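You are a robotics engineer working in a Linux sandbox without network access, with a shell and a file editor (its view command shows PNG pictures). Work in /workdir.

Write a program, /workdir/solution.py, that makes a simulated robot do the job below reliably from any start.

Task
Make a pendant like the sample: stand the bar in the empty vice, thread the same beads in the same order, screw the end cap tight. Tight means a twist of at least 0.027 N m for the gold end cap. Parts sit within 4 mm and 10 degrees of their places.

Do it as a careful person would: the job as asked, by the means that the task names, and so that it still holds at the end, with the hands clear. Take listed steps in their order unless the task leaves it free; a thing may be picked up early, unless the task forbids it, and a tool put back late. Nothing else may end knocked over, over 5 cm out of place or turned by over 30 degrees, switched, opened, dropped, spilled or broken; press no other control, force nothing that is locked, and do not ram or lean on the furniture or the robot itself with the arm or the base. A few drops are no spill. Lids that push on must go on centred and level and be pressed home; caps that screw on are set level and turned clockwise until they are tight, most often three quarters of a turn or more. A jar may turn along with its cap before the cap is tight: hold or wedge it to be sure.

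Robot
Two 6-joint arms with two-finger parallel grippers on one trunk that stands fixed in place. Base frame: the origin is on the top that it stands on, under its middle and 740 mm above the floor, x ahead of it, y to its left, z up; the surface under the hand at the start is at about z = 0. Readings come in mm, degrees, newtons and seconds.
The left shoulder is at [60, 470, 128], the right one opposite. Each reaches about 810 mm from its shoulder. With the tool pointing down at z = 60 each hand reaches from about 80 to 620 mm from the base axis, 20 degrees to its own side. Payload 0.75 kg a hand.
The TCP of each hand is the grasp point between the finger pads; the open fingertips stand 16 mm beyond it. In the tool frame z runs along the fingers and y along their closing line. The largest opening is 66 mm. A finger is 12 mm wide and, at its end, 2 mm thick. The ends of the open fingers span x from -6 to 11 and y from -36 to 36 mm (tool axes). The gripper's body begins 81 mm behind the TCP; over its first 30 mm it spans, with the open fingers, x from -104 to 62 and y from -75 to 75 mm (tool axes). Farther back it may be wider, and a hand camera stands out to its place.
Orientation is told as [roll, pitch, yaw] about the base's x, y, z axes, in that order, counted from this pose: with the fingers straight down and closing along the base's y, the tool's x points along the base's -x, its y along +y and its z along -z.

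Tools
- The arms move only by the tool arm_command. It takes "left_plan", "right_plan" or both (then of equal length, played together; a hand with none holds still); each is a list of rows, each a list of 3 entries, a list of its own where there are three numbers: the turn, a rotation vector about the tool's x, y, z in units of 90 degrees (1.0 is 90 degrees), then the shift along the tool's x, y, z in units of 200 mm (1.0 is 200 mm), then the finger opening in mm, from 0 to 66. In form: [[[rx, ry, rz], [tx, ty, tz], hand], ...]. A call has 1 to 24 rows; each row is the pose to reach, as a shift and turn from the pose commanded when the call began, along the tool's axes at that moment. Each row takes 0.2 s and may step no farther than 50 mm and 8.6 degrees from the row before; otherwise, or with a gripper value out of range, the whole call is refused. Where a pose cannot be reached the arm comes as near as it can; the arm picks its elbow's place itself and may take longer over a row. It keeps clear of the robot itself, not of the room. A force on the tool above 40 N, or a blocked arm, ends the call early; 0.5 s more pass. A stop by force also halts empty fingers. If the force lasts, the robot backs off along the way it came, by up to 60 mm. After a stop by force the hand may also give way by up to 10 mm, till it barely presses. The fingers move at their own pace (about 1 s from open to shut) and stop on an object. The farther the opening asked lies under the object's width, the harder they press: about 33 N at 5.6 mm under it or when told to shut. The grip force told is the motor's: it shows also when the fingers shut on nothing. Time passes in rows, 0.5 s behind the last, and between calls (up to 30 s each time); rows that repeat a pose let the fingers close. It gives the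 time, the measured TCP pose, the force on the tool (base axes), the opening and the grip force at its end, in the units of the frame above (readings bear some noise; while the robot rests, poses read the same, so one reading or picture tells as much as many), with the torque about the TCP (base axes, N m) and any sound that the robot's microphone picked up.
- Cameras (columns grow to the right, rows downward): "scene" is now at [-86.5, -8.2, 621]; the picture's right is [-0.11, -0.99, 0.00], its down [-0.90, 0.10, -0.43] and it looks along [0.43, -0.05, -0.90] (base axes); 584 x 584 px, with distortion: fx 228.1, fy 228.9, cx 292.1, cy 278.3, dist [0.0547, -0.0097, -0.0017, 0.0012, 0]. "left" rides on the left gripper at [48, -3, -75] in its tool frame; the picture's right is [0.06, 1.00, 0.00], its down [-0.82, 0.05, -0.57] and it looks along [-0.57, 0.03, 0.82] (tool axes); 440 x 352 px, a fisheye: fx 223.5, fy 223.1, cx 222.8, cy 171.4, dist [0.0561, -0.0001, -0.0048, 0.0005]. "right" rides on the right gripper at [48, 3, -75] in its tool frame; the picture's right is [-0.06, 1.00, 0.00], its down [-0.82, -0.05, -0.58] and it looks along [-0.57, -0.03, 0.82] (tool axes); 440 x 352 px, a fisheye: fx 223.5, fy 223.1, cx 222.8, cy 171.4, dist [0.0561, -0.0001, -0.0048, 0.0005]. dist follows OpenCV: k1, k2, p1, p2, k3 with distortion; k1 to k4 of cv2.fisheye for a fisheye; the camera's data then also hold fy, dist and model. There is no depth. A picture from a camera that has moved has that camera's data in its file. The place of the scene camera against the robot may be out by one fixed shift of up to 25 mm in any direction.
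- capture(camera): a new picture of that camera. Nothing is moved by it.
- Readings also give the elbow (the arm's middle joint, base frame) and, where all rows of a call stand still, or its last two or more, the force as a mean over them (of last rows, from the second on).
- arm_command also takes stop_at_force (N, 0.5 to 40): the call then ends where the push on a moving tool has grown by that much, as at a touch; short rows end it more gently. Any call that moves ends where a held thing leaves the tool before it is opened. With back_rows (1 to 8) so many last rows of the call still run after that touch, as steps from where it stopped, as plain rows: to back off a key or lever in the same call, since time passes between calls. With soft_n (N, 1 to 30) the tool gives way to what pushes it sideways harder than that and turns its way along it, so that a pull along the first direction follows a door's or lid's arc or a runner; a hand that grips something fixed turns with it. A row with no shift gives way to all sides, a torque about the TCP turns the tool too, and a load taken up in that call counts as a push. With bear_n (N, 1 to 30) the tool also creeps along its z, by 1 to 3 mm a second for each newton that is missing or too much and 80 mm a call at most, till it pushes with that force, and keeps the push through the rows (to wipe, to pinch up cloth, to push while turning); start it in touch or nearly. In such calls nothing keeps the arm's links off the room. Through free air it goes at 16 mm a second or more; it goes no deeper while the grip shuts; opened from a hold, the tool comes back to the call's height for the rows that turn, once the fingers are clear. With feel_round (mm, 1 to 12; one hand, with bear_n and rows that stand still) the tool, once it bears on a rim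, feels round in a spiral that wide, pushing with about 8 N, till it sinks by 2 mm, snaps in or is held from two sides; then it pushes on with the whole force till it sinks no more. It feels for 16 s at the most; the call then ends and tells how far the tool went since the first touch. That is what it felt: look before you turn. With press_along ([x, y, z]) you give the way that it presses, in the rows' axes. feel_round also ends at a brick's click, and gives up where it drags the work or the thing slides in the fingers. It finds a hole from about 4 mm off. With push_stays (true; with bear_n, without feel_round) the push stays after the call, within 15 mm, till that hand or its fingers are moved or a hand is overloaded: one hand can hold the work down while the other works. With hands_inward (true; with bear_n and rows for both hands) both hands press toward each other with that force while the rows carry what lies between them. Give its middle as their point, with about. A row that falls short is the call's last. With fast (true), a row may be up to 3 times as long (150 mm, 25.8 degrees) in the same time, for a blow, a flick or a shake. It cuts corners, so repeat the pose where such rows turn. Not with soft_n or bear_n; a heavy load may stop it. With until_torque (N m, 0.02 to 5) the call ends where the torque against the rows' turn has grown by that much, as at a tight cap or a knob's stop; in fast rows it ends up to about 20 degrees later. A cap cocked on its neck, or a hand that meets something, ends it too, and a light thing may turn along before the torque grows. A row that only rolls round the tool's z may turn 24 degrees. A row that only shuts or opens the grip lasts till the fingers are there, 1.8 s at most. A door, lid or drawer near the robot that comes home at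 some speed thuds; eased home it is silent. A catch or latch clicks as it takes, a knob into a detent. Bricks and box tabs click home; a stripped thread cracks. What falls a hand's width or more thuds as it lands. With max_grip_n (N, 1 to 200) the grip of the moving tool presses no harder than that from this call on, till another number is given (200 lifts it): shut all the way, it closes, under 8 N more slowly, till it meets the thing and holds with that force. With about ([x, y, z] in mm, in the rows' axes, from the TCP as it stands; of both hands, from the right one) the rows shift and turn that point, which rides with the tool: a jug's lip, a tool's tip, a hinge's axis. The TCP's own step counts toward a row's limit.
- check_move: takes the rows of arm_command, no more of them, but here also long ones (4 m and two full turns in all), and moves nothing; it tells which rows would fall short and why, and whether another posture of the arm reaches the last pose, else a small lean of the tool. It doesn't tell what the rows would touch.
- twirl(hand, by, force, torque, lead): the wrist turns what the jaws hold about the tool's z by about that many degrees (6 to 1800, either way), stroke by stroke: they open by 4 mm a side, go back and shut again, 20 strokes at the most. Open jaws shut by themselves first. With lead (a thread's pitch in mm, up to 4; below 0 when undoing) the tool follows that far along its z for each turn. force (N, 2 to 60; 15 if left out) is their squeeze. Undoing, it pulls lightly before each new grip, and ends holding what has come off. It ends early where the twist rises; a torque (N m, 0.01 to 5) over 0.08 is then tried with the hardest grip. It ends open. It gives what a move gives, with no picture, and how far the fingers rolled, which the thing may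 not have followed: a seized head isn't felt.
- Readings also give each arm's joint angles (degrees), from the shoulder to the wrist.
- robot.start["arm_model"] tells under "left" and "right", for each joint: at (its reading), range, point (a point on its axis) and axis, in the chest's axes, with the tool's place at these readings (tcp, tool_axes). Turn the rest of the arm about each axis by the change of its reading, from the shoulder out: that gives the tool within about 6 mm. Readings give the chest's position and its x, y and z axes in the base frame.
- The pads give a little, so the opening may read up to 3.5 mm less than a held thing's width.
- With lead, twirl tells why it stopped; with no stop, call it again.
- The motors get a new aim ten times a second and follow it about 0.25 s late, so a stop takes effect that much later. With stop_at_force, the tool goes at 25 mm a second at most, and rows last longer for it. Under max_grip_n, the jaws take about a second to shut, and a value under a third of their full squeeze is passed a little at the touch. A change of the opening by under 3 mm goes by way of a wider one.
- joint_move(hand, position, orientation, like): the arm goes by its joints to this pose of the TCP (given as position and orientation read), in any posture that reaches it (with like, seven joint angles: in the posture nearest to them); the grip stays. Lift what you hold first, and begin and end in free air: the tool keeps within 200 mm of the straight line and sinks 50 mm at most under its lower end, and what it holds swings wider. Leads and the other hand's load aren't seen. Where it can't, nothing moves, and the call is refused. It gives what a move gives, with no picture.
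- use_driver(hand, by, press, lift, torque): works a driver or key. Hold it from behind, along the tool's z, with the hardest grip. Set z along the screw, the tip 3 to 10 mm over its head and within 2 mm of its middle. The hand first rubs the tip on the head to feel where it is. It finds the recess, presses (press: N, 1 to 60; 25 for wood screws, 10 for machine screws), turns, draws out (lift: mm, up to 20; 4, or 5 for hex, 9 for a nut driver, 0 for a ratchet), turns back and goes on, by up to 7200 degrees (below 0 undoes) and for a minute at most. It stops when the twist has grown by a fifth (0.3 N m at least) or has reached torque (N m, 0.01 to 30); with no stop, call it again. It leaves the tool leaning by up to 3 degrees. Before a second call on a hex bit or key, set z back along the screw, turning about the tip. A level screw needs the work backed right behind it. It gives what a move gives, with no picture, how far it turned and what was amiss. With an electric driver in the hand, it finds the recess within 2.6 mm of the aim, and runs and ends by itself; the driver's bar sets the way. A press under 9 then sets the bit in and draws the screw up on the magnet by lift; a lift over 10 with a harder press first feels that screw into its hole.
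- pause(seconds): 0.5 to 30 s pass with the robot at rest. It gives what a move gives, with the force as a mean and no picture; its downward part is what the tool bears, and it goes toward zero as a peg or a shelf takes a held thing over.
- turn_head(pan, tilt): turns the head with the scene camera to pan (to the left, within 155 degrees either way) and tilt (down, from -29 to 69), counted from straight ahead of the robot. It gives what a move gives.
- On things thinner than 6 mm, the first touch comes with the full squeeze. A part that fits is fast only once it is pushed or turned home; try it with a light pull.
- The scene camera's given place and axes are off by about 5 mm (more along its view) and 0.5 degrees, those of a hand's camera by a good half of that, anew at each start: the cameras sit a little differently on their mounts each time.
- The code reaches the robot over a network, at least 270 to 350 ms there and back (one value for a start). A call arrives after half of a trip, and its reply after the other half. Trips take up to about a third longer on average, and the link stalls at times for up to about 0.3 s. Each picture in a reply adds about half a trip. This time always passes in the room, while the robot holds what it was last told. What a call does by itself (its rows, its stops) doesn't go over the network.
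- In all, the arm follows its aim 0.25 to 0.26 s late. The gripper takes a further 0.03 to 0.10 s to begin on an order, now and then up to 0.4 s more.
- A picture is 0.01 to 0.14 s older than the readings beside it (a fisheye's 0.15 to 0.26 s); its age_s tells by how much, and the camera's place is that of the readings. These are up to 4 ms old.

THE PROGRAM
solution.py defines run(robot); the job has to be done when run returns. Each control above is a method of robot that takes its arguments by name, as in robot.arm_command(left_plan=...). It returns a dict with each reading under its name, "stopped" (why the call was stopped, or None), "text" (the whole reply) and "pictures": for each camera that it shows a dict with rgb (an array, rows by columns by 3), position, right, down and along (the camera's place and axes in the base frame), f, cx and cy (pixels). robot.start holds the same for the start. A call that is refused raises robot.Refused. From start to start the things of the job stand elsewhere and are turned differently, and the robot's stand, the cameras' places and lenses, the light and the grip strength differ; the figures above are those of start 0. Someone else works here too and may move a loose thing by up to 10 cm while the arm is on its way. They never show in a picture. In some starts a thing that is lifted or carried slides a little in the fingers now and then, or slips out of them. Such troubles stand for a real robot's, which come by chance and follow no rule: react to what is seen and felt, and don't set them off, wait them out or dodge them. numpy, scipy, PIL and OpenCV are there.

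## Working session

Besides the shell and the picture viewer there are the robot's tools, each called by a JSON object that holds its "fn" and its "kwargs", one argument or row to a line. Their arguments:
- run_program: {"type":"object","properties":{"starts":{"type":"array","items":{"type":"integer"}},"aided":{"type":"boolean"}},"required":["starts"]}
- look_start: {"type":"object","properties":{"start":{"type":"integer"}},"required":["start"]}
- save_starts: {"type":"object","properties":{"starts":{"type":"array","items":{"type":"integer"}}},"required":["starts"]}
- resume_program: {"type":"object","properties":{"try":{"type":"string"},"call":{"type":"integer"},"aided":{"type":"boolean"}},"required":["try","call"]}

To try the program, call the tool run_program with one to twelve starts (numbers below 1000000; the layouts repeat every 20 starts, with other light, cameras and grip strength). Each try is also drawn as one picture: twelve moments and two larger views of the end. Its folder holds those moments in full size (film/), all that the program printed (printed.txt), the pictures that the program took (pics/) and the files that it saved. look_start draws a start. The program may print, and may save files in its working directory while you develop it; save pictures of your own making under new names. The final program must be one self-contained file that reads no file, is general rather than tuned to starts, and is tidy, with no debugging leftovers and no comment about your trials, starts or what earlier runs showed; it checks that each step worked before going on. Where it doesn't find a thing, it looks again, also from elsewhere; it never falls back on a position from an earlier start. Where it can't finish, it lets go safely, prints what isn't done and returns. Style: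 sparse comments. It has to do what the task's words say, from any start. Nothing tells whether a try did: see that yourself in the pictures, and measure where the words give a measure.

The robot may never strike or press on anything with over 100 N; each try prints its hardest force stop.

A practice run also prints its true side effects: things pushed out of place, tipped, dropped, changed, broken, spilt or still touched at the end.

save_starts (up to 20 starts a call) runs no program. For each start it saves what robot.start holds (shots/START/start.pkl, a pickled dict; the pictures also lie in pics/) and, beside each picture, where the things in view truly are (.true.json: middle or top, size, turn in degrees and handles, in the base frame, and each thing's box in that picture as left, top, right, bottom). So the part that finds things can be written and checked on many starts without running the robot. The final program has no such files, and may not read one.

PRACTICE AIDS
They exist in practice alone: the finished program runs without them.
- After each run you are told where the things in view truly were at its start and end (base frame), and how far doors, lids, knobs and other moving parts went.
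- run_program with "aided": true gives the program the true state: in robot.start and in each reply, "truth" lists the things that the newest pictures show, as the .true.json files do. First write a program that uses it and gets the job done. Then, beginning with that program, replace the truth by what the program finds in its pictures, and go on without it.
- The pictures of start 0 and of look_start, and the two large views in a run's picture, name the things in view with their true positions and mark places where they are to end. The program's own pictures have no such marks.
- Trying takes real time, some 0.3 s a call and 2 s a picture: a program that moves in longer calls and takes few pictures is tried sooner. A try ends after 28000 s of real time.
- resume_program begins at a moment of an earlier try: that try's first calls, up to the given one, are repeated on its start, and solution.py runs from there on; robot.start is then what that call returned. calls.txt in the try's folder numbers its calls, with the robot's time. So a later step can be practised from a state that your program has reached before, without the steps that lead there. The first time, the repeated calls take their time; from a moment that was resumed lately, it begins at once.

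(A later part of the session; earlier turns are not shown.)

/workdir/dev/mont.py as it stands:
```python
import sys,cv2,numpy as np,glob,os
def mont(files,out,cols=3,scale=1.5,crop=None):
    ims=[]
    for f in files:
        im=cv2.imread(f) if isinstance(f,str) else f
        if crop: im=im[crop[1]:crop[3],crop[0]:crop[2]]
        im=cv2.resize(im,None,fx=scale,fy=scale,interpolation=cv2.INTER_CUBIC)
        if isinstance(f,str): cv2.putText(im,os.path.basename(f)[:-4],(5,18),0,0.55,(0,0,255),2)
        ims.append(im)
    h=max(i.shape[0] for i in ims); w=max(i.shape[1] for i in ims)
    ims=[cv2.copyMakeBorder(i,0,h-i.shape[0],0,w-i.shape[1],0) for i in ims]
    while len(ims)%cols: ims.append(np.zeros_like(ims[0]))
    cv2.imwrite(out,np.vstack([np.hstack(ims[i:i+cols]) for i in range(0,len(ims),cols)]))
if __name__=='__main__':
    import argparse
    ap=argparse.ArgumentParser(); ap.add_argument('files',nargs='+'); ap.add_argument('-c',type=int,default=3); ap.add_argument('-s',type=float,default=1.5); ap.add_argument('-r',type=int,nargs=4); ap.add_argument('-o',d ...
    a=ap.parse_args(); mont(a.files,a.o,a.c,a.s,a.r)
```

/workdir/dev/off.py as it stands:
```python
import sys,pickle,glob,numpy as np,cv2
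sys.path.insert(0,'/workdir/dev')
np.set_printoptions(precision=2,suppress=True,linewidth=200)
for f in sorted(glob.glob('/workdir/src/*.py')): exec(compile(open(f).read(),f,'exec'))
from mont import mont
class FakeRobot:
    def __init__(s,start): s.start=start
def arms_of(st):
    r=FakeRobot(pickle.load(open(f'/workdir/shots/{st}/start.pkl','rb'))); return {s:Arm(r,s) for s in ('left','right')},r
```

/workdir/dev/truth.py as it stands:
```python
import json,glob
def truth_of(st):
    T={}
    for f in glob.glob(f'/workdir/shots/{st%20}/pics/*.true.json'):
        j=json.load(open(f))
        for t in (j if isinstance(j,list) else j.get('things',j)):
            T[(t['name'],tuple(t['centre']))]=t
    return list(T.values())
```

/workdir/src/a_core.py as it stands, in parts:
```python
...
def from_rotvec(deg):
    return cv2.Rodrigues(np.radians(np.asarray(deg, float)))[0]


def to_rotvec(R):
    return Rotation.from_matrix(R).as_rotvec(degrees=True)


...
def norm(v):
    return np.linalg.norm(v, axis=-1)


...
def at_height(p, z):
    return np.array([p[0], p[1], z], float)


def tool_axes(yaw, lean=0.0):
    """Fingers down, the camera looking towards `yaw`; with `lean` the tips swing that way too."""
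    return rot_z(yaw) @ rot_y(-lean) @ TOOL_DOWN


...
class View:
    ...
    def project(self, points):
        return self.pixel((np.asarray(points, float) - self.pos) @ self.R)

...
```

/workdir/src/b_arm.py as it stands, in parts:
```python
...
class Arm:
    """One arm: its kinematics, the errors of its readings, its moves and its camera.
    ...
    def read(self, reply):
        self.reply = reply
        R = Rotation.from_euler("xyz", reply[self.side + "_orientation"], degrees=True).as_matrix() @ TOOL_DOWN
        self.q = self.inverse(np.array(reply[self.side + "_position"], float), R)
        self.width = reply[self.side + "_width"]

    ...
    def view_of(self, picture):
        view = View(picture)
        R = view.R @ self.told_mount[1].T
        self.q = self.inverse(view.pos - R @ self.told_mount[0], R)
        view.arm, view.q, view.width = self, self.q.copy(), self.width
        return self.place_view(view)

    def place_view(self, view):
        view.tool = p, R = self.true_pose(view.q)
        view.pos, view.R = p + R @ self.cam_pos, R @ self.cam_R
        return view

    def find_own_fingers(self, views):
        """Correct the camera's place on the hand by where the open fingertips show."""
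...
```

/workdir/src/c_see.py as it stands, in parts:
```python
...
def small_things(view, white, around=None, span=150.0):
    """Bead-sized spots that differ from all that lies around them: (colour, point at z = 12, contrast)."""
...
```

{"fn": "run_program", "kwargs": {
  "starts": [10,11,13,14,15,16,17,18,19,12],
  "aided": true
}}

```text
start 10: the program ran to its end; ended at 78 s after 36 calls; force stops 0; side effects: none; picture: runs/010_start10/film.png
truly, at the start (base frame, mm): bead vice middle [376.0, 142.0, 12.0], turned 43.0 degrees; pendant bar middle [269.0, 133.0, 57.0], turned 180.0 degrees; silver spacer bead middle [387.0, 79.0, 4.0], turned 177.0 degrees; teal drum bead middle [162.0, -201.0, 6.0], turned -72.0 degrees; purple drum bead middle [187.0, 43.0, 18.0], turned -33.0 degrees; orange drum bead middle [84.0, -5.0, 6.0], turned 170.0 degrees; blue drum bead middle [324.0, -63.0, 6.0], turned -152.0 degrees; silver spacer bead middle [48.0, -131.0, 4.0], turned 162.0 degrees; gold end cap middle [197.0, -106.0, 18.0], turned -103.0 degrees; pink drum bead middle [229.0, -100.0, 18.0], turned 90.0 degrees; sample pendant middle [190.0, 195.0, 64.0], turned 90.0 degrees; green drum bead middle [181.0, -56.0, 18.0], turned 90.0 degrees; beading board middle [229.0, 60.0, 13.0], turned 90.0 degrees
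truly, at the end (base frame, mm): bead vice middle [376.0, 142.0, 12.0], turned 43.0 degrees; pendant bar middle [269.0, 133.0, 57.0], turned 180.0 degrees; silver spacer bead middle [387.0, 79.0, 4.0], turned 177.0 degrees; teal drum bead middle [162.0, -201.0, 6.0], turned -72.0 degrees; purple drum bead middle [187.0, 43.0, 18.0], turned -33.0 degrees; orange drum bead middle [84.0, -5.0, 6.0], turned 170.0 degrees; blue drum bead middle [324.0, -63.0, 6.0], turned -152.0 degrees; silver spacer bead middle [48.0, -131.0, 4.0], turned 162.0 degrees; gold end cap middle [197.0, -106.0, 18.0], turned -103.0 degrees; sample pendant middle [190.0, 195.0, 64.0], turned 90.0 degrees; pink drum bead middle [229.0, -100.0, 18.0], turned 90.0 degrees; beading board middle [229.0, 60.0, 13.0], turned 90.0 degrees; green drum bead middle [181.0, -56.0, 18.0], turned 90.0 degrees

start 11: the program ran to its end; ended at 77 s after 36 calls; force stops 0; side effects: none; picture: runs/010_start11/film.png
truly, at the start (base frame, mm): bead vice middle [290.0, -22.0, 18.0], turned -77.0 degrees; pendant bar middle [220.0, -10.0, 57.0], turned 179.0 degrees; silver spacer bead middle [334.0, 96.0, 4.0], turned 37.0 degrees; teal drum bead middle [180.0, -13.0, 18.0], turned -130.0 degrees; purple drum bead middle [313.0, -83.0, 6.0], turned -62.0 degrees; orange drum bead middle [40.0, -296.0, 6.0], turned 61.0 degrees; blue drum bead middle [231.0, -102.0, 18.0], turned 8.0 degrees; silver spacer bead middle [302.0, -233.0, 4.0], turned 97.0 degrees; gold end cap middle [146.0, -86.0, 18.0], turned -80.0 degrees; sample pendant middle [142.0, 52.0, 64.0], turned 89.0 degrees; pink drum bead middle [178.0, -243.0, 18.0], turned 89.0 degrees; green drum bead middle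 [130.0, -199.0, 18.0], turned 89.0 degrees; beading board middle [180.0, -83.0, 13.0], turned 89.0 degrees
truly, at the end (base frame, mm): bead vice middle [290.0, -22.0, 18.0], turned -77.0 degrees; pendant bar middle [220.0, -10.0, 57.0], turned 179.0 degrees; silver spacer bead middle [334.0, 96.0, 4.0], turned 37.0 degrees; teal drum bead middle [180.0, -13.0, 18.0], turned -130.0 degrees; purple drum bead middle [313.0, -83.0, 6.0], turned -62.0 degrees; orange drum bead middle [40.0, -296.0, 6.0], turned 61.0 degrees; blue drum bead middle [231.0, -102.0, 18.0], turned 8.0 degrees; silver spacer bead middle [302.0, -233.0, 4.0], turned 97.0 degrees; gold end cap middle [146.0, -86.0, 18.0], turned -80.0 degrees; pink drum bead middle [178.0, -243.0, 18.0], turned 89.0 degrees; green drum bead middle [130.0, -199.0, 18.0], turned 89.0 degrees; beading board middle [180.0, -83.0, 13.0], turned 89.0 degrees; sample pendant middle [142.0, 52.0, 64.0], turned 89.0 degrees

start 13: the program ran to its end; ended at 78 s after 36 calls; force stops 0; side effects: none; picture: runs/010_start13/film.png
truly, at the start (base frame, mm): bead vice middle [165.0, -72.0, 18.0], turned -71.0 degrees; pendant bar middle [231.0, -133.0, 57.0], turned 0.0 degrees; silver spacer bead middle [226.0, -110.0, 16.0], turned -97.0 degrees; teal drum bead middle [470.0, 72.0, 6.0], turned 161.0 degrees; purple drum bead middle [156.0, 97.0, 6.0], turned 100.0 degrees; orange drum bead middle [194.0, -197.0, 18.0], turned 96.0 degrees; blue drum bead middle [419.0, 3.0, 6.0], turned -48.0 degrees; silver spacer bead middle [338.0, -15.0, 16.0], turned -179.0 degrees; gold end cap middle [306.0, -112.0, 18.0], turned 155.0 degrees; green drum bead middle [319.0, 56.0, 18.0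], turned -90.0 degrees; sample pendant middle [310.0, -195.0, 64.0], turned -90.0 degrees; pink drum bead middle [271.0, 100.0, 18.0], turned -90.0 degrees; beading board middle [271.0, -60.0, 13.0], turned -90.0 degrees
truly, at the end (base frame, mm): bead vice middle [165.0, -72.0, 18.0], turned -71.0 degrees; pendant bar middle [231.0, -133.0, 57.0], turned 0.0 degrees; silver spacer bead middle [226.0, -110.0, 16.0], turned -97.0 degrees; teal drum bead middle [470.0, 72.0, 6.0], turned 161.0 degrees; purple drum bead middle [156.0, 97.0, 6.0], turned 100.0 degrees; orange drum bead middle [194.0, -197.0, 18.0], turned 96.0 degrees; blue drum bead middle [419.0, 3.0, 6.0], turned -48.0 degrees; gold end cap middle [306.0, -112.0, 18.0], turned 155.0 degrees; sample pendant middle [310.0, -195.0, 64.0], turned -90.0 degrees; pink drum bead middle [271.0, 100.0, 18.0], turned -90.0 degrees; beading board middle [271.0, -60.0, 13.0], turned -90.0 degrees; green drum bead middle [319.0, 56.0, 18.0], turned -90.0 degrees

start 14: the program ran to its end; ended at 80 s after 36 calls; force stops 0; side effects: none; picture: runs/010_start14/film.png
truly, at the start (base frame, mm): bead vice middle [303.0, -177.0, 12.0], turned -61.0 degrees; pendant bar middle [219.0, -17.0, 57.0], turned 180.0 degrees; silver spacer bead middle [118.0, -27.0, 16.0], turned 136.0 degrees; teal drum bead middle [59.0, -123.0, 6.0], turned -80.0 degrees; purple drum bead middle [232.0, -208.0, 18.0], turned 101.0 degrees; orange drum bead middle [408.0, -145.0, 6.0], turned -172.0 degrees; blue drum bead middle [300.0, -98.0, 6.0], turned -97.0 degrees; silver spacer bead middle [278.0, -308.0, 4.0], turned -163.0 degrees; gold end cap middle [267.0, -235.0, 6.0], turned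 -115.0 degrees; pink drum bead middle [179.0, -250.0, 18.0], turned 90.0 degrees; green drum bead middle [131.0, -206.0, 18.0], turned 90.0 degrees; beading board middle [179.0, -90.0, 13.0], turned 90.0 degrees
truly, at the end (base frame, mm): bead vice middle [303.0, -177.0, 12.0], turned -61.0 degrees; pendant bar middle [219.0, -17.0, 57.0], turned 180.0 degrees; silver spacer bead middle [118.0, -27.0, 16.0], turned 136.0 degrees; teal drum bead middle [59.0, -123.0, 6.0], turned -80.0 degrees; purple drum bead middle [232.0, -208.0, 18.0], turned 101.0 degrees; orange drum bead middle [408.0, -145.0, 6.0], turned -172.0 degrees; blue drum bead middle [300.0, -98.0, 6.0], turned -97.0 degrees; silver spacer bead middle [278.0, -308.0, 4.0], turned -163.0 degrees; gold end cap middle [267.0, -235.0, 6.0], turned -115.0 degrees; pink drum bead middle [179.0, -250.0, 18.0], turned 90.0 degrees; green drum bead middle [131.0, -206.0, 18.0], turned 90.0 degrees; beading board middle [179.0, -90.0, 13.0], turned 90.0 degrees; sample pendant middle [140.0, 45.0, 64.0], turned 90.0 degrees

start 15: the program ran to its end; ended at 78 s after 36 calls; force stops 0; side effects: none; picture: runs/010_start15/film.png
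truly, at the start (base frame, mm): bead vice middle [309.0, 72.0, 24.0], turned 136.0 degrees; pendant bar middle [240.0, -43.0, 57.0], turned 1.0 degrees; silver spacer bead middle [148.0, 30.0, 4.0], turned -20.0 degrees; teal drum bead middle [309.0, 196.0, 18.0], turned 137.0 degrees; purple drum bead middle [172.0, 112.0, 6.0], turned -125.0 degrees; orange drum bead middle [262.0, -83.0, 18.0], turned -68.0 degrees; blue drum bead middle [240.0, -155.0, 18.0], turned 39.0 degrees; silver spacer bead middle [163.0, 233.0, 4.0], turned 83.0 degrees; gold end cap middle [152.0, -62.0, 6.0], turned -150.0 degrees; sample pendant middle [320.0, -103.0, 64.0], turned -89.0 degrees; green drum bead middle [324.0, 148.0, 18.0], turned -89.0 degrees; pink drum bead middle [275.0, 191.0, 18.0], turned -89.0 degrees; beading board middle [278.0, 31.0, 13.0], turned -89.0 degrees
truly, at the end (base frame, mm): bead vice middle [309.0, 72.0, 24.0], turned 136.0 degrees; pendant bar middle [240.0, -43.0, 57.0], turned 1.0 degrees; silver spacer bead middle [148.0, 30.0, 4.0], turned -20.0 degrees; teal drum bead middle [309.0, 196.0, 18.0], turned 137.0 degrees; purple drum bead middle [172.0, 112.0, 6.0], turned -125.0 degrees; orange drum bead middle [262.0, -83.0, 18.0], turned -68.0 degrees; blue drum bead middle [240.0, -155.0, 18.0], turned 39.0 degrees; silver spacer bead middle [163.0, 233.0, 4.0], turned 83.0 degrees; gold end cap middle [152.0, -62.0, 6.0], turned -150.0 degrees; pink drum bead middle [275.0, 191.0, 18.0], turned -89.0 degrees; green drum bead middle [324.0, 148.0, 18.0], turned -89.0 degrees; sample pendant middle [320.0, -103.0, 64.0], turned -89.0 degrees

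start 16: the program ran to its end; ended at 79 s after 36 calls; force stops 0; side effects: none; picture: runs/010_start16/film.png
truly, at the start (base frame, mm): bead vice middle [97.0, -336.0, 18.0], turned -109.0 degrees; pendant bar middle [198.0, -43.0, 57.0], turned -180.0 degrees; silver spacer bead middle [361.0, -97.0, 4.0], turned -64.0 degrees; teal drum bead middle [324.0, -209.0, 6.0], turned -154.0 degrees; purple drum bead middle [381.0, -244.0, 6.0], turned 133.0 degrees; orange drum bead middle [303.0, -142.0, 6.0], turned 144.0 degrees; blue drum bead middle [13.0, -150.0, 6.0], turned -106.0 degrees; silver spacer bead middle [286.0, 117.0, 4.0], turned -63.0 degrees; gold end cap middle [223.0, 158.0, 6.0], turned -9.0 degrees; pink drum bead middle [159.0, -276.0, 18.0], turned 90.0 degrees; green drum bead middle [111.0, -232.0, 18.0], turned 90.0 degrees; beading board middle [158.0, -116.0, 13.0], turned 90.0 degrees
truly, at the end (base frame, mm): bead vice middle [97.0, -336.0, 18.0], turned -109.0 degrees; pendant bar middle [198.0, -43.0, 57.0], turned -180.0 degrees; silver spacer bead middle [361.0, -97.0, 4.0], turned -64.0 degrees; teal drum bead middle [324.0, -209.0, 6.0], turned -154.0 degrees; purple drum bead middle [381.0, -244.0, 6.0], turned 133.0 degrees; orange drum bead middle [303.0, -142.0, 6.0], turned 144.0 degrees; blue drum bead middle [13.0, -150.0, 6.0], turned -106.0 degrees; silver spacer bead middle [286.0, 117.0, 4.0], turned -63.0 degrees; gold end cap middle [223.0, 158.0, 6.0], turned -9.0 degrees; pink drum bead middle [159.0, -276.0, 18.0], turned 90.0 degrees; green drum bead middle [111.0, -232.0, 18.0], turned 90.0 degrees; beading board middle [158.0, -116.0, 13.0], turned 90.0 degrees

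start 17: the program ran to its end; ended at 80 s after 36 calls; force stops 0; side effects: none; picture: runs/010_start17/film.png
truly, at the start (base frame, mm): bead vice middle [236.0, 197.0, 12.0], turned -129.0 degrees; pendant bar middle [249.0, 44.0, 57.0], turned -179.0 degrees; silver spacer bead middle [349.0, -144.0, 4.0], turned 89.0 degrees; teal drum bead middle [344.0, -85.0, 6.0], turned -114.0 degrees; purple drum bead middle [154.0, 26.0, 18.0], turned 42.0 degrees; orange drum bead middle [393.0, 56.0, 6.0], turned 92.0 degrees; blue drum bead middle [473.0, 56.0, 6.0], turned -127.0 degrees; silver spacer bead middle [224.0, 109.0, 16.0], turned -92.0 degrees; gold end cap middle [143.0, -178.0, 18.0], turned -51.0 degrees; beading board middle [210.0, -30.0, 13.0], turned 91.0 degrees; pink drum bead middle [213.0, -190.0, 18.0], turned 91.0 degrees; green drum bead middle [164.0, -147.0, 18.0], turned 91.0 degrees; sample pendant middle [169.0, 104.0, 64.0], turned 91.0 degrees
truly, at the end (base frame, mm): bead vice middle [236.0, 197.0, 12.0], turned -129.0 degrees; pendant bar middle [249.0, 44.0, 57.0], turned -179.0 degrees; teal drum bead middle [344.0, -85.0, 6.0], turned -114.0 degrees; purple drum bead middle [154.0, 26.0, 18.0], turned 42.0 degrees; orange drum bead middle [393.0, 56.0, 6.0], turned 92.0 degrees; blue drum bead middle [473.0, 56.0, 6.0], turned -127.0 degrees; silver spacer bead middle [224.0, 109.0, 16.0], turned -92.0 degrees; gold end cap middle [143.0, -178.0, 18.0], turned -51.0 degrees; pink drum bead middle [213.0, -190.0, 18.0], turned 91.0 degrees; green drum bead middle [164.0, -147.0, 18.0], turned 91.0 degrees; sample pendant middle [169.0, 104.0, 64.0], turned 91.0 degrees

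start 18: the program ran to its end; ended at 76 s after 36 calls; force stops 0; side effects: none; picture: runs/010_start18/film.png
truly, at the start (base frame, mm): bead vice middle [124.0, 182.0, 24.0], turned 85.0 degrees; pendant bar middle [191.0, 200.0, 57.0], turned 179.0 degrees; silver spacer bead middle [166.0, 258.0, 16.0], turned -145.0 degrees; teal drum bead middle [313.0, 172.0, 6.0], turned -124.0 degrees; purple drum bead middle [269.0, 89.0, 6.0], turned 152.0 degrees; orange drum bead middle [343.0, 84.0, 6.0], turned -137.0 degrees; blue drum bead middle [185.0, -151.0, 6.0], turned 140.0 degrees; silver spacer bead middle [159.0, -88.0, 4.0], turned 0.0 degrees; gold end cap middle [361.0, 319.0, 6.0], turned -158.0 degrees; sample pendant middle [114.0, 264.0, 64.0], turned 89.0 degrees; folded purple t-shirt middle [204.0, -823.0, 31.0], turned 91.0 degrees
truly, at the end (base frame, mm): bead vice middle [124.0, 182.0, 24.0], turned 85.0 degrees; pendant bar middle [191.0, 200.0, 57.0], turned 179.0 degrees; silver spacer bead middle [166.0, 258.0, 16.0], turned -145.0 degrees; teal drum bead middle [313.0, 172.0, 6.0], turned -124.0 degrees; purple drum bead middle [269.0, 89.0, 6.0], turned 152.0 degrees; orange drum bead middle [343.0, 84.0, 6.0], turned -137.0 degrees; blue drum bead middle [185.0, -151.0, 6.0], turned 140.0 degrees; silver spacer bead middle [159.0, -88.0, 4.0], turned 0.0 degrees; gold end cap middle [361.0, 319.0, 6.0], turned -158.0 degrees; sample pendant middle [114.0, 264.0, 64.0], turned 89.0 degrees; beading board middle [149.0, 128.0, 13.0], turned 89.0 degrees

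start 19: the program ran to its end; ended at 77 s after 36 calls; force stops 0; side effects: none; picture: runs/010_start19/film.png
truly, at the start (base frame, mm): bead vice middle [281.0, 72.0, 24.0], turned 6.0 degrees; pendant bar middle [269.0, 133.0, 57.0], turned 180.0 degrees; silver spacer bead middle [228.0, 96.0, 16.0], turned 66.0 degrees; teal drum bead middle [264.0, 302.0, 6.0], turned 8.0 degrees; purple drum bead middle [208.0, -129.0, 18.0], turned -109.0 degrees; orange drum bead middle [246.0, -172.0, 6.0], turned 14.0 degrees; blue drum bead middle [380.0, 78.0, 6.0], turned 139.0 degrees; silver spacer bead middle [350.0, -19.0, 4.0], turned -1.0 degrees; gold end cap middle [307.0, 175.0, 18.0], turned -77.0 degrees; pink drum bead middle [229.0, -100.0, 18.0], turned 90.0 degrees; green drum bead middle [181.0, -56.0, 18.0], turned 90.0 degrees; beading board middle [229.0, 60.0, 13.0], turned 90.0 degrees; sample pendant middle [190.0, 195.0, 64.0], turned 90.0 degrees
truly, at the end (base frame, mm): bead vice middle [281.0, 72.0, 24.0], turned 6.0 degrees; pendant bar middle [269.0, 133.0, 57.0], turned 180.0 degrees; silver spacer bead middle [228.0, 96.0, 16.0], turned 66.0 degrees; teal drum bead middle [264.0, 302.0, 6.0], turned 8.0 degrees; purple drum bead middle [208.0, -129.0, 18.0], turned -109.0 degrees; orange drum bead middle [246.0, -172.0, 6.0], turned 14.0 degrees; blue drum bead middle [380.0, 78.0, 6.0], turned 139.0 degrees; gold end cap middle [307.0, 175.0, 18.0], turned -77.0 degrees; sample pendant middle [190.0, 195.0, 64.0], turned 90.0 degrees; pink drum bead middle [229.0, -100.0, 18.0], turned 90.0 degrees; green drum bead middle [181.0, -56.0, 18.0], turned 90.0 degrees; beading board middle [229.0, 60.0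, 13.0], turned 90.0 degrees

start 12: the program ran to its end; ended at 76 s after 36 calls; force stops 0; side effects: none; picture: runs/010_start12/film.png
truly, at the start (base frame, mm): bead vice middle [188.0, -17.0, 24.0], turned 137.0 degrees; pendant bar middle [269.0, 33.0, 57.0], turned 180.0 degrees; silver spacer bead middle [282.0, -305.0, 4.0], turned 19.0 degrees; teal drum bead middle [112.0, -241.0, 6.0], turned -76.0 degrees; purple drum bead middle [248.0, -105.0, 18.0], turned 10.0 degrees; orange drum bead middle [165.0, -125.0, 18.0], turned -170.0 degrees; blue drum bead middle [331.0, 19.0, 6.0], turned 54.0 degrees; silver spacer bead middle [166.0, -272.0, 4.0], turned -124.0 degrees; gold end cap middle [331.0, 217.0, 6.0], turned 95.0 degrees; sample pendant middle [190.0, 95.0, 64.0], turned 90.0 degrees; pink drum bead middle [229.0, -200.0, 18.0], turned 90.0 degrees; beading board middle [229.0, -40.0, 13.0], turned 90.0 degrees; green drum bead middle [181.0, -156.0, 18.0], turned 90.0 degrees
truly, at the end (base frame, mm): bead vice middle [188.0, -17.0, 24.0], turned 137.0 degrees; pendant bar middle [269.0, 33.0, 57.0], turned 180.0 degrees; silver spacer bead middle [282.0, -305.0, 4.0], turned 19.0 degrees; teal drum bead middle [112.0, -241.0, 6.0], turned -76.0 degrees; purple drum bead middle [248.0, -105.0, 18.0], turned 10.0 degrees; orange drum bead middle [165.0, -125.0, 18.0], turned -170.0 degrees; blue drum bead middle [331.0, 19.0, 6.0], turned 54.0 degrees; silver spacer bead middle [166.0, -272.0, 4.0], turned -124.0 degrees; gold end cap middle [331.0, 217.0, 6.0], turned 95.0 degrees; pink drum bead middle [229.0, -200.0, 18.0], turned 90.0 degrees; green drum bead middle [181.0, -156.0, 18.0], turned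 90.0 degrees; sample pendant middle [190.0, 95.0, 64.0], turned 90.0 degrees; beading board middle [229.0, -40.0, 13.0], turned 90.0 degrees
```

```bash
cd /workdir && ls runs/009_start4 runs/009_start4/pics | head -50; python dev/mont.py runs/009_start4/pics/*left.png runs/009_start4/pics/*right.png -c 4 -s 1.0
```

```text
runs/009_start4:
calls.txt
film
film.png
log.pkl
pics
printed.txt
solution.py

runs/009_start4/pics:
000_left.json
000_left.png
000_right.json
000_right.png
000_scene.json
000_scene.png
007_left.json
007_left.png
010_left.json
010_left.png
012_left.json
012_left.png
015_left.json
015_left.png
017_left.json
017_left.png
020_left.json
020_left.png
022_left.json
022_left.png
028_right.json
028_right.png
031_right.json
031_right.png
033_right.json
033_right.png
036_right.json
036_right.png
038_right.json
038_right.png
041_right.json
041_right.png
043_right.json
043_right.png
046_scene.json
046_scene.png
```

View /workdir/tmp/m.png

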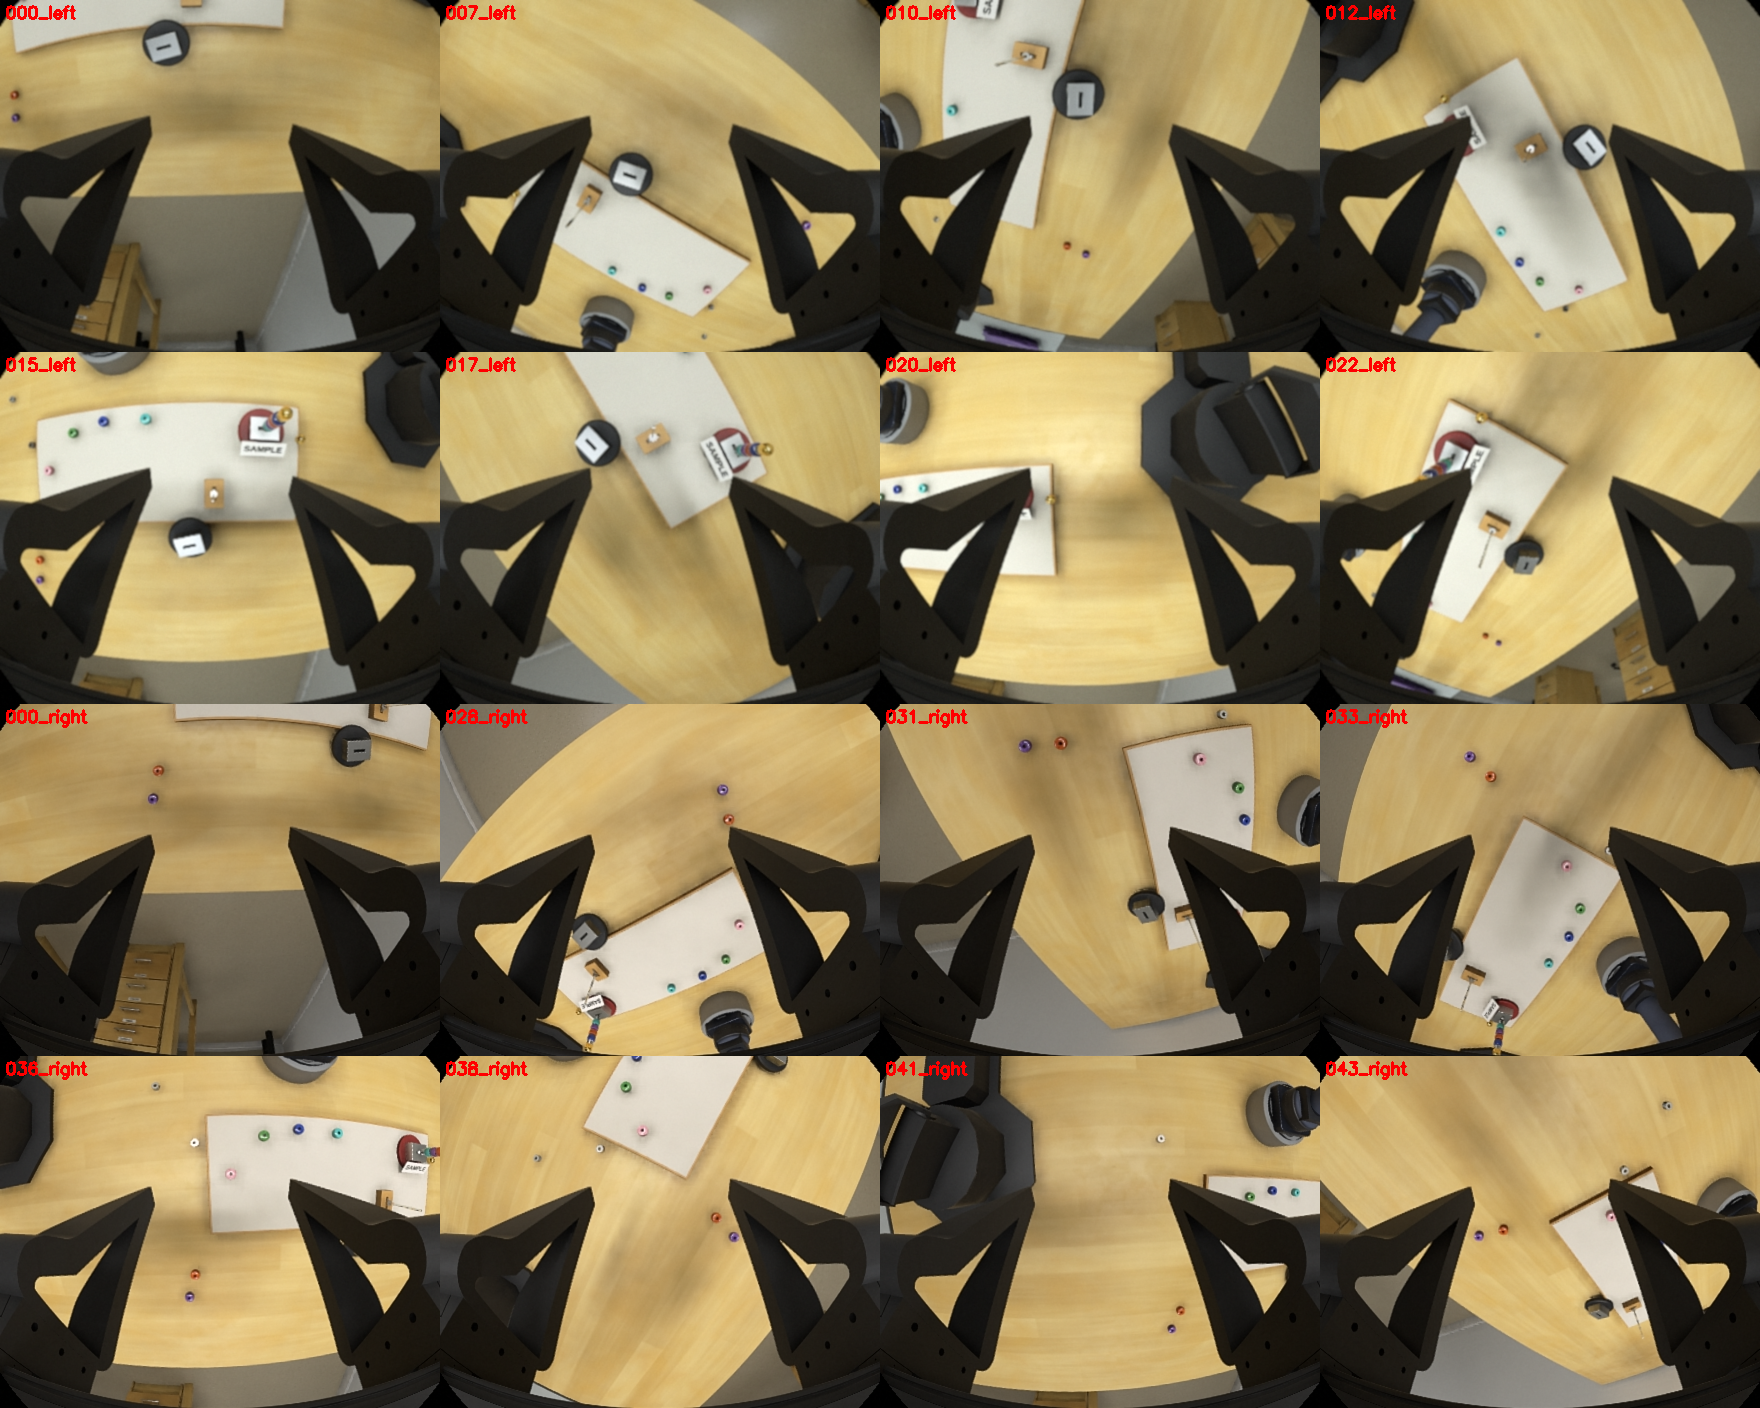

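```bash
cd /workdir && cat >> dev/off.py <<'E'
from truth import truth_of
def survey_of(st):
    d=glob.glob(f'/workdir/runs/0[01][90]_start{st}')[0]
    start,log,last=pickle.load(open(d+'/log.pkl','rb'))
    r=FakeRobot(start); arms={s:Arm(r,s) for s in ('left','right')}
    views=[]; T={}
    for side,reply,pic,truth in log:
        arms[side].read(reply); views.append(arms[side].view_of(pic))
        for t in truth: T[(t['name'],tuple(t['centre']))]=t
    return arms,views,list(T.values())
E
cat > tmp/t3.py <<'E'
exec(open('dev/off.py').read())
import time
out={}
for st in range(20):
    arms,views,T=survey_of(st); t0=time.time()
    n=[a.find_own_fingers([v for v in views if v.arm is a][::2]) for a in arms.values()]
    for v in views: v.arm.place_view(v)
    t1=time.time()
    out[st]=[small_things(v,np.ones(3)) for v in views]
    print(st,n,round(t1-t0,1),round(time.time()-t1,1),len(T),[a.cam_pos-a.told_mount[0] for a in arms.values()],flush=True)
pickle.dump(out,open('tmp/spots.pkl','wb'))
E
python tmp/t3.py; ls runs/009_start0/pics | head -3
python dev/mont.py $(for s in 0 1 2 3 4 5 6 7 8 9; do ls runs/009_start$s/pics/*left.png | sed -n 5p; done) $(for s in 10 11 12 13 14 15 16 17 18 19; do ls runs/010_start$s/pics/*right.png | sed -n 5p; done) -c 5 -s 0.8
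```

```text
0 [4, 4] 0.2 3.4 13 [array([0.17, 2.88, 3.83]), array([0.5 , 1.61, 0.38])]
1 [4, 4] 0.2 3.2 13 [array([-4.47,  3.07,  1.97]), array([-6.42, -2.13,  5.31])]
2 [4, 4] 0.2 3.9 13 [array([-0.36,  0.79,  0.49]), array([0.28, 0.63, 2.78])]
3 [4, 4] 0.2 3.2 13 [array([1.27, 1.45, 0.28]), array([0.17, 0.75, 1.49])]
4 [4, 4] 0.1 3.2 13 [array([-1.8 ,  0.49, -2.25]), array([ 2.85, -0.14, -4.57])]
5 [4, 4] 0.1 3.3 13 [array([-1.92,  0.67,  1.42]), array([ 1.56,  0.48, -6.1 ])]
6 [4, 4] 0.1 3.3 13 [array([2.41, 1.85, 1.26]), array([ 0.88,  2.42, -5.62])]
7 [4, 4] 0.1 3.6 13 [array([0.13, 3.45, 2.93]), array([ 2.71,  0.1 , -6.68])]
8 [4, 4] 0.2 4.0 13 [array([-0.42,  1.5 , -0.66]), array([ 2.12, -3.29, -4.54])]
9 [4, 3] 0.2 3.9 13 [array([-0.17, -0.93,  1.22]), array([-2.04,  2.36,  2.74])]
10 [4, 4] 0.2 3.5 13 [array([-0.25, -1.26, -3.33]), array([ 0.25, -1.4 ,  1.81])]
11 [4, 4] 0.2 3.2 13 [array([ 5.27,  0.92, -0.5 ]), array([ 2.8 ,  2.34, -0.98])]
12 [4, 4] 0.2 3.2 13 [array([-2.97,  0.3 ,  4.93]), array([ 2.57, -1.18, -3.83])]
13 [4, 4] 0.1 3.3 13 [array([-3.86,  2.17,  3.01]), array([ 0.66, -1.77,  3.49])]
14 [4, 4] 0.1 3.3 13 [array([ 0.3 ,  2.3 , -1.38]), array([ 4.48,  3.09, -3.43])]
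15 [4, 4] 0.1 3.2 13 [array([-1.87, -0.21,  7.93]), array([ 1.87,  3.74, -0.92])]
16 [4, 4] 0.1 3.3 13 [array([ 1.94, -0.85,  0.52]), array([-4.9 , -1.5 ,  2.43])]
17 [4, 4] 0.2 3.4 13 [array([ 1.97,  0.97, -3.02]), array([-6.28,  1.15,  0.31])]
18 [4, 4] 0.1 3.3 13 [array([-2.12,  2.17,  1.68]), array([1.63, 0.99, 1.35])]
19 [4, 4] 0.2 3.4 13 [array([-2.07,  1.01, -1.19]), array([ 2.82, -2.78, -0.52])]
000_left.json
000_left.png
000_right.json
```

View /workdir/tmp/m.png

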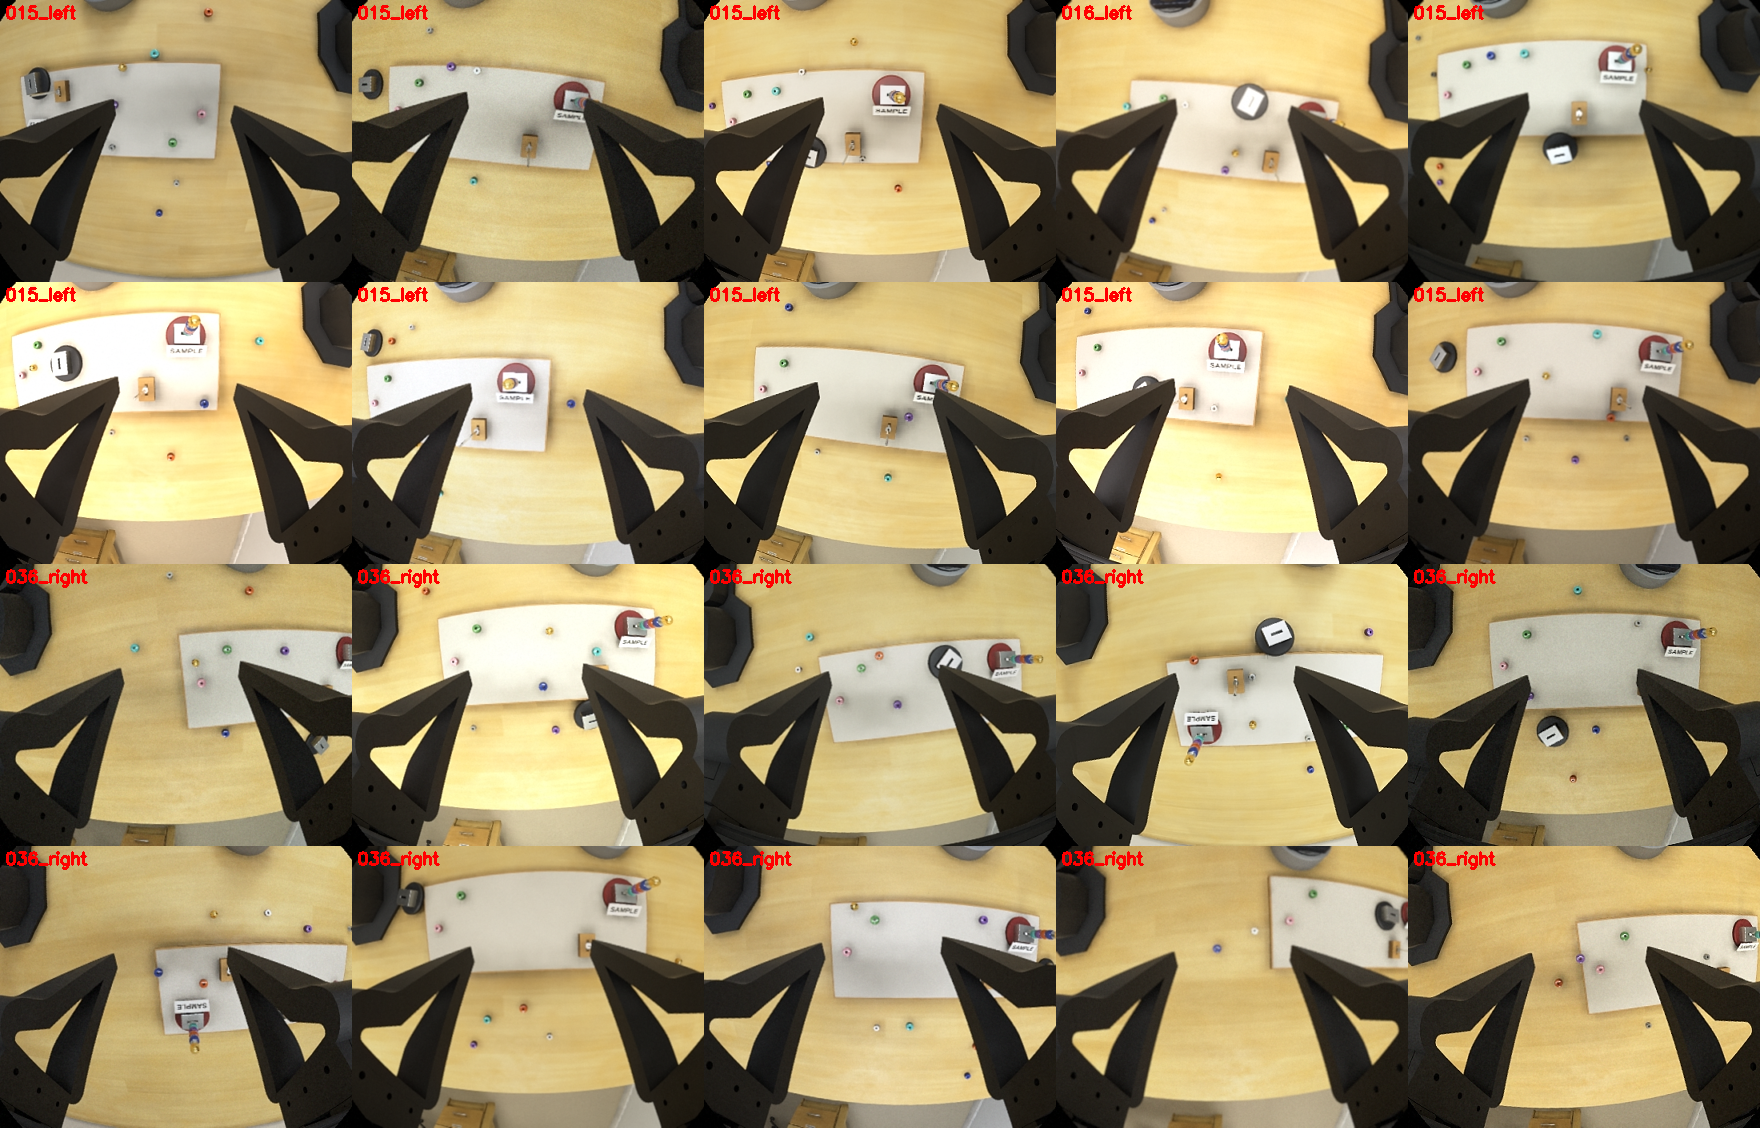

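```bash
cd /workdir && cat > src/d_survey.py <<'E'


# ---------------------------------------------------------------- survey

# For the right hand: place, yaw and lean. The left hand takes their mirror images.
SURVEY = [((360, -80, 210), 150, -20), ((300, -110, 185), 75, 0), ((240, -130, 210), 120, -20),
          ((200, -120, 210), 0, -20), ((240, -160, 210), -60, -20), ((120, -290, 210), 0, -20),
          ((210, -250, 185), 60, 0)]
PARK = ((260, -400, 270), 20, 0)
OFFSET_SPREAD = np.array([1.0, 1.5, 1.5, 2.5, 2.5, 2.5])
FLEX_SPREAD = np.array([0.01, 0.7, 0.7, 0.7, 0.7, 0.01])


def mirrored(arm, place, yaw, lean):
    sign = -1 if arm.side == "left" else 1
    return np.array(place, float) * [1, sign, 1], tool_axes(sign * yaw, lean)


def calibrate(arms, landmarks, noise=0.4):
    """Fit the joints' errors so that all views agree on the landmarks.

    A landmark is (point, spread of its height, [(view, pixel), ...]). Returns the fitted points
    and, for each, its misfits in pixels.
    """
    views = list({id(view): view for _, _, seen in landmarks for view, _ in seen}.values())
    sights = [[(k, uv) for k, (_, _, seen) in enumerate(landmarks) for v, uv in seen if v is view] for view in views]
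    sights = [(np.array([k for k, _ in s]), np.array([uv for _, uv in s])) for s in sights]
    start = np.array([point for point, _, _ in landmarks], float)
    spread = np.array([s for _, s, _ in landmarks])
    n = 15 * len(arms)

    def apply(x):
        for arm, y in zip(arms, x[:n].reshape(-1, 15)):
            arm.offsets, arm.flex = y[:6] * OFFSET_SPREAD, y[6:12] * FLEX_SPREAD
            arm.cam_R = arm.told_mount[1] @ from_rotvec(0.3 * y[12:])
        for view in views:
            view.arm.place_view(view)
        return start + x[n:].reshape(-1, 3)

    def misfit(x):
        points = apply(x)
        pixels = np.concatenate([view.project(points[k]) - uv for view, (k, uv) in zip(views, sights)]) / noise
        pixels /= (1 + (pixels ** 2).sum(1, keepdims=True) / 6) ** 0.45
        return np.r_[pixels.ravel(), x[:n], x[n + 2::3] / spread, x[n:] / 100]

    x = np.r_[np.concatenate([np.r_[a.offsets / OFFSET_SPREAD, a.flex / FLEX_SPREAD,
                                    to_rotvec(a.told_mount[1].T @ a.cam_R) / 0.3] for a in arms]), np.zeros(start.size)]
    points = apply(least_squares(misfit, x, max_nfev=15, ftol=1e-3).x)
    return points, [np.array([norm(v.project(p) - uv) for v, uv in seen]) for p, (_, _, seen) in zip(points, landmarks)]


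def coloured_landmarks(views):
    """For each colour, the spots of all views that lie near one another."""
    landmarks = []
    for kind in HUES:
        spots = [(view, point, score) for view in views for name, point, score in view.spots
                 if name == kind and score > 13]
        groups = []
        for _, seed, _ in spots:
            near = {}
            for view, point, _ in sorted(spots, key=lambda s: -norm(s[1] - seed)):
                if norm(point - seed) < 45:
                    near[id(view)] = view, point
            groups.append(list(near.values()))
        best = max(groups, key=len, default=[])
        if len(best) >= 3:
            landmarks.append((np.median([p for _, p in best], axis=0), 6.0, [(v, v.project(p)) for v, p in best]))
    return landmarks
E
cat > tmp/t4.py <<'E'
exec(open('dev/off.py').read())
import time
S=pickle.load(open('tmp/spots.pkl','rb'))
for st in range(20):
    arms,views,T=survey_of(st); t0=time.time()
    for v in views: v.spots=S[st][views.index(v)]; v.px=[v.project(p) for _,p,_ in v.spots]
    for a in arms.values(): a.find_own_fingers([v for v in views if v.arm is a][::2])
    for v in views: v.arm.place_view(v)
    L=coloured_landmarks(views)
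    pts,mis=calibrate(list(arms.values()),L,noise=6)
    pts,mis=calibrate(list(arms.values()),[(at_height(p,12),s,seen) for p,(_,s,seen) in zip(pts,L)],noise=1)
    m=np.concatenate(mis)
    C=np.array([t['centre'] for t in T if 'bead' in t['name'] or 'cap' in t['name']])
    e=np.array([p-C[norm(C-p).argmin()] for p in pts])
    print(st,len(L),len(m),'med %.2f >2px %d'%(np.median(m),(m>2).sum()),'mean',e.mean(0),'sd',e.std(0),round(time.time()-t0,1),arms['left'].offsets,arms['right'].offsets,flush=True)
E
python tmp/t4.py
```

```text
0 7 52 med 0.36 >2px 0 mean [ 5.89 -0.35 -1.15] sd [0.91 0.73 1.3 ] 1.6 [-0.71  0.03  0.22  1.02 -2.36  2.58] [-0.02 -0.05  0.26 -0.81 -1.54 -1.86]
1 7 51 med 0.36 >2px 0 mean [-5.34 -0.34 -1.15] sd [0.64 0.55 1.45] 1.2 [ 0.17 -0.46  0.49 -1.04  0.11 -2.88] [-0.36 -0.31  0.44  0.45  1.04  2.5 ]
2 7 53 med 0.36 >2px 0 mean [2.44 3.12 0.14] sd [1.18 1.04 1.63] 1.3 [ 0.12 -0.19 -0.23  1.4   1.1   0.96] [ 0.24 -0.44  0.17  1.14 -1.5  -1.65]
3 7 50 med 0.32 >2px 0 mean [-0.83 -5.25 -2.68] sd [0.56 0.79 1.68] 1.1 [ 1.56 -0.05  0.1  -5.94 -0.2  -1.04] [ 0.24 -0.21  0.24 -2.07  0.3   1.61]
4 7 48 med 0.40 >2px 2 mean [-10.52   2.22  -2.85] sd [13.89  7.98  2.03] 1.3 [ 0.66 -0.39  0.6   0.33  3.82  1.73] [ 0.49  0.01  0.34  2.35 -0.82 -2.34]
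5 7 45 med 0.39 >2px 0 mean [-0.52  1.02 -0.09] sd [0.5  1.   1.98] 1.2 [-0.86  0.55 -0.64  3.13  1.43  2.14] [ 0.82  0.06 -0.06 -1.48 -0.09 -4.17]
6 7 47 med 0.35 >2px 3 mean [-1.67 14.08  0.15] sd [14.46 37.83  2.55] 1.3 [ 1.08 -0.33  0.18 -2.19 -0.35  1.9 ] [ 1.02 -0.22 -0.04 -2.53 -1.95 -2.86]
7 7 48 med 0.36 >2px 1 mean [ 0.85 -3.05 -1.26] sd [1.24 1.45 2.15] 1.3 [ 0.36 -0.65 -0.08 -2.67 -1.36 -2.82] [-0.68 -0.46  0.27 -0.71  1.91 -1.93]
8 7 36 med 0.44 >2px 5 mean [-23.93  -1.09   1.27] sd [50.64  5.46  2.1 ] 1.4 [ 0.54 -0.43 -0.18 -2.29 -1.66 -0.39] [ 0.2  -0.29 -0.19  1.08 -2.08 -3.32]
9 7 42 med 0.32 >2px 0 mean [-5.6   1.7  -4.28] sd [0.68 0.22 1.83] 1.2 [ 0.34  0.17  0.17 -0.8   1.89  0.28] [-0.02 -0.16  0.8   0.99  0.95 -4.43]
10 7 53 med 0.39 >2px 0 mean [ 2.31 -0.83 -1.75] sd [0.75 0.54 1.66] 1.3 [ 0.47 -0.45  0.34 -2.99 -1.97  1.53] [-0.37 -0.3   0.59 -0.03  0.14  3.17]
11 7 47 med 0.43 >2px 5 mean [-9.15 18.97 -3.35] sd [19.63 32.07  2.53] 1.1 [ 0.76 -0.39  1.   -1.29 -0.26 -1.76] [ 0.01  0.43  0.27  0.18 -0.71  1.19]
12 7 48 med 0.38 >2px 0 mean [-0.33  2.13 -1.45] sd [0.41 0.96 2.08] 1.6 [ 0.28 -0.6  -0.03 -1.32  0.07 -1.87] [-1.4  -0.54  0.5   3.98 -0.02  2.62]
13 7 49 med 0.35 >2px 0 mean [-2.14  0.44 -0.8 ] sd [0.33 0.5  1.48] 1.5 [-0.56 -0.01 -0.11  1.5   0.09 -1.87] [ 0.65  0.11  0.69 -2.45 -0.26  1.78]
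14 7 39 med 0.48 >2px 7 mean [ 5.27 22.32 -0.63] sd [ 6.3  34.32  2.75] 1.6 [ 0.1   0.03  0.14  0.78 -0.2  -0.74] [-0.71 -0.1  -0.13  1.94 -0.33 -2.76]
15 7 54 med 0.41 >2px 6 mean [ 8.89 -2.44 -2.88] sd [17.42  7.57  2.26] 1.9 [ 0.35 -0.08 -0.04 -1.14 -0.72  1.01] [ 0.22  0.24  0.02 -1.1  -0.51  0.09]
16 7 36 med 0.43 >2px 0 mean [-1.61  0.88  2.48] sd [1.02 0.58 1.15] 1.4 [-0.18 -0.53 -0.59  0.42  1.32  1.03] [-0.28 -0.52 -0.12  0.24  0.76 -1.54]
17 6 43 med 0.31 >2px 0 mean [-3.96 -1.56  0.83] sd [0.47 0.73 1.93] 1.5 [ 0.51 -0.39  0.07 -2.03  1.1  -4.77] [-0.02 -0.31  0.3  -0.77  1.66 -3.19]
18 7 53 med 0.31 >2px 0 mean [0.11 0.63 1.51] sd [0.39 0.89 2.36] 1.7 [-0.21 -0.39 -0.5   0.01  0.91 -3.92] [-1.09 -0.95  0.11  2.99  1.47 -1.17]
19 7 49 med 0.37 >2px 1 mean [-1.36  5.57 -1.27] sd [2.13 0.93 1.76] 1.8 [ 0.96  0.02 -0.26 -0.41  2.63 -3.9 ] [ 0.23  0.04  0.    2.03 -1.64  2.83]
```

```bash
cd /workdir && ls runs/003_start0/pics/*.png | wc -l; python dev/mont.py $(ls runs/003_start0/pics/*right.png | sed -n '2,10p') -c 3 -s 1.4
```

```text
14
```

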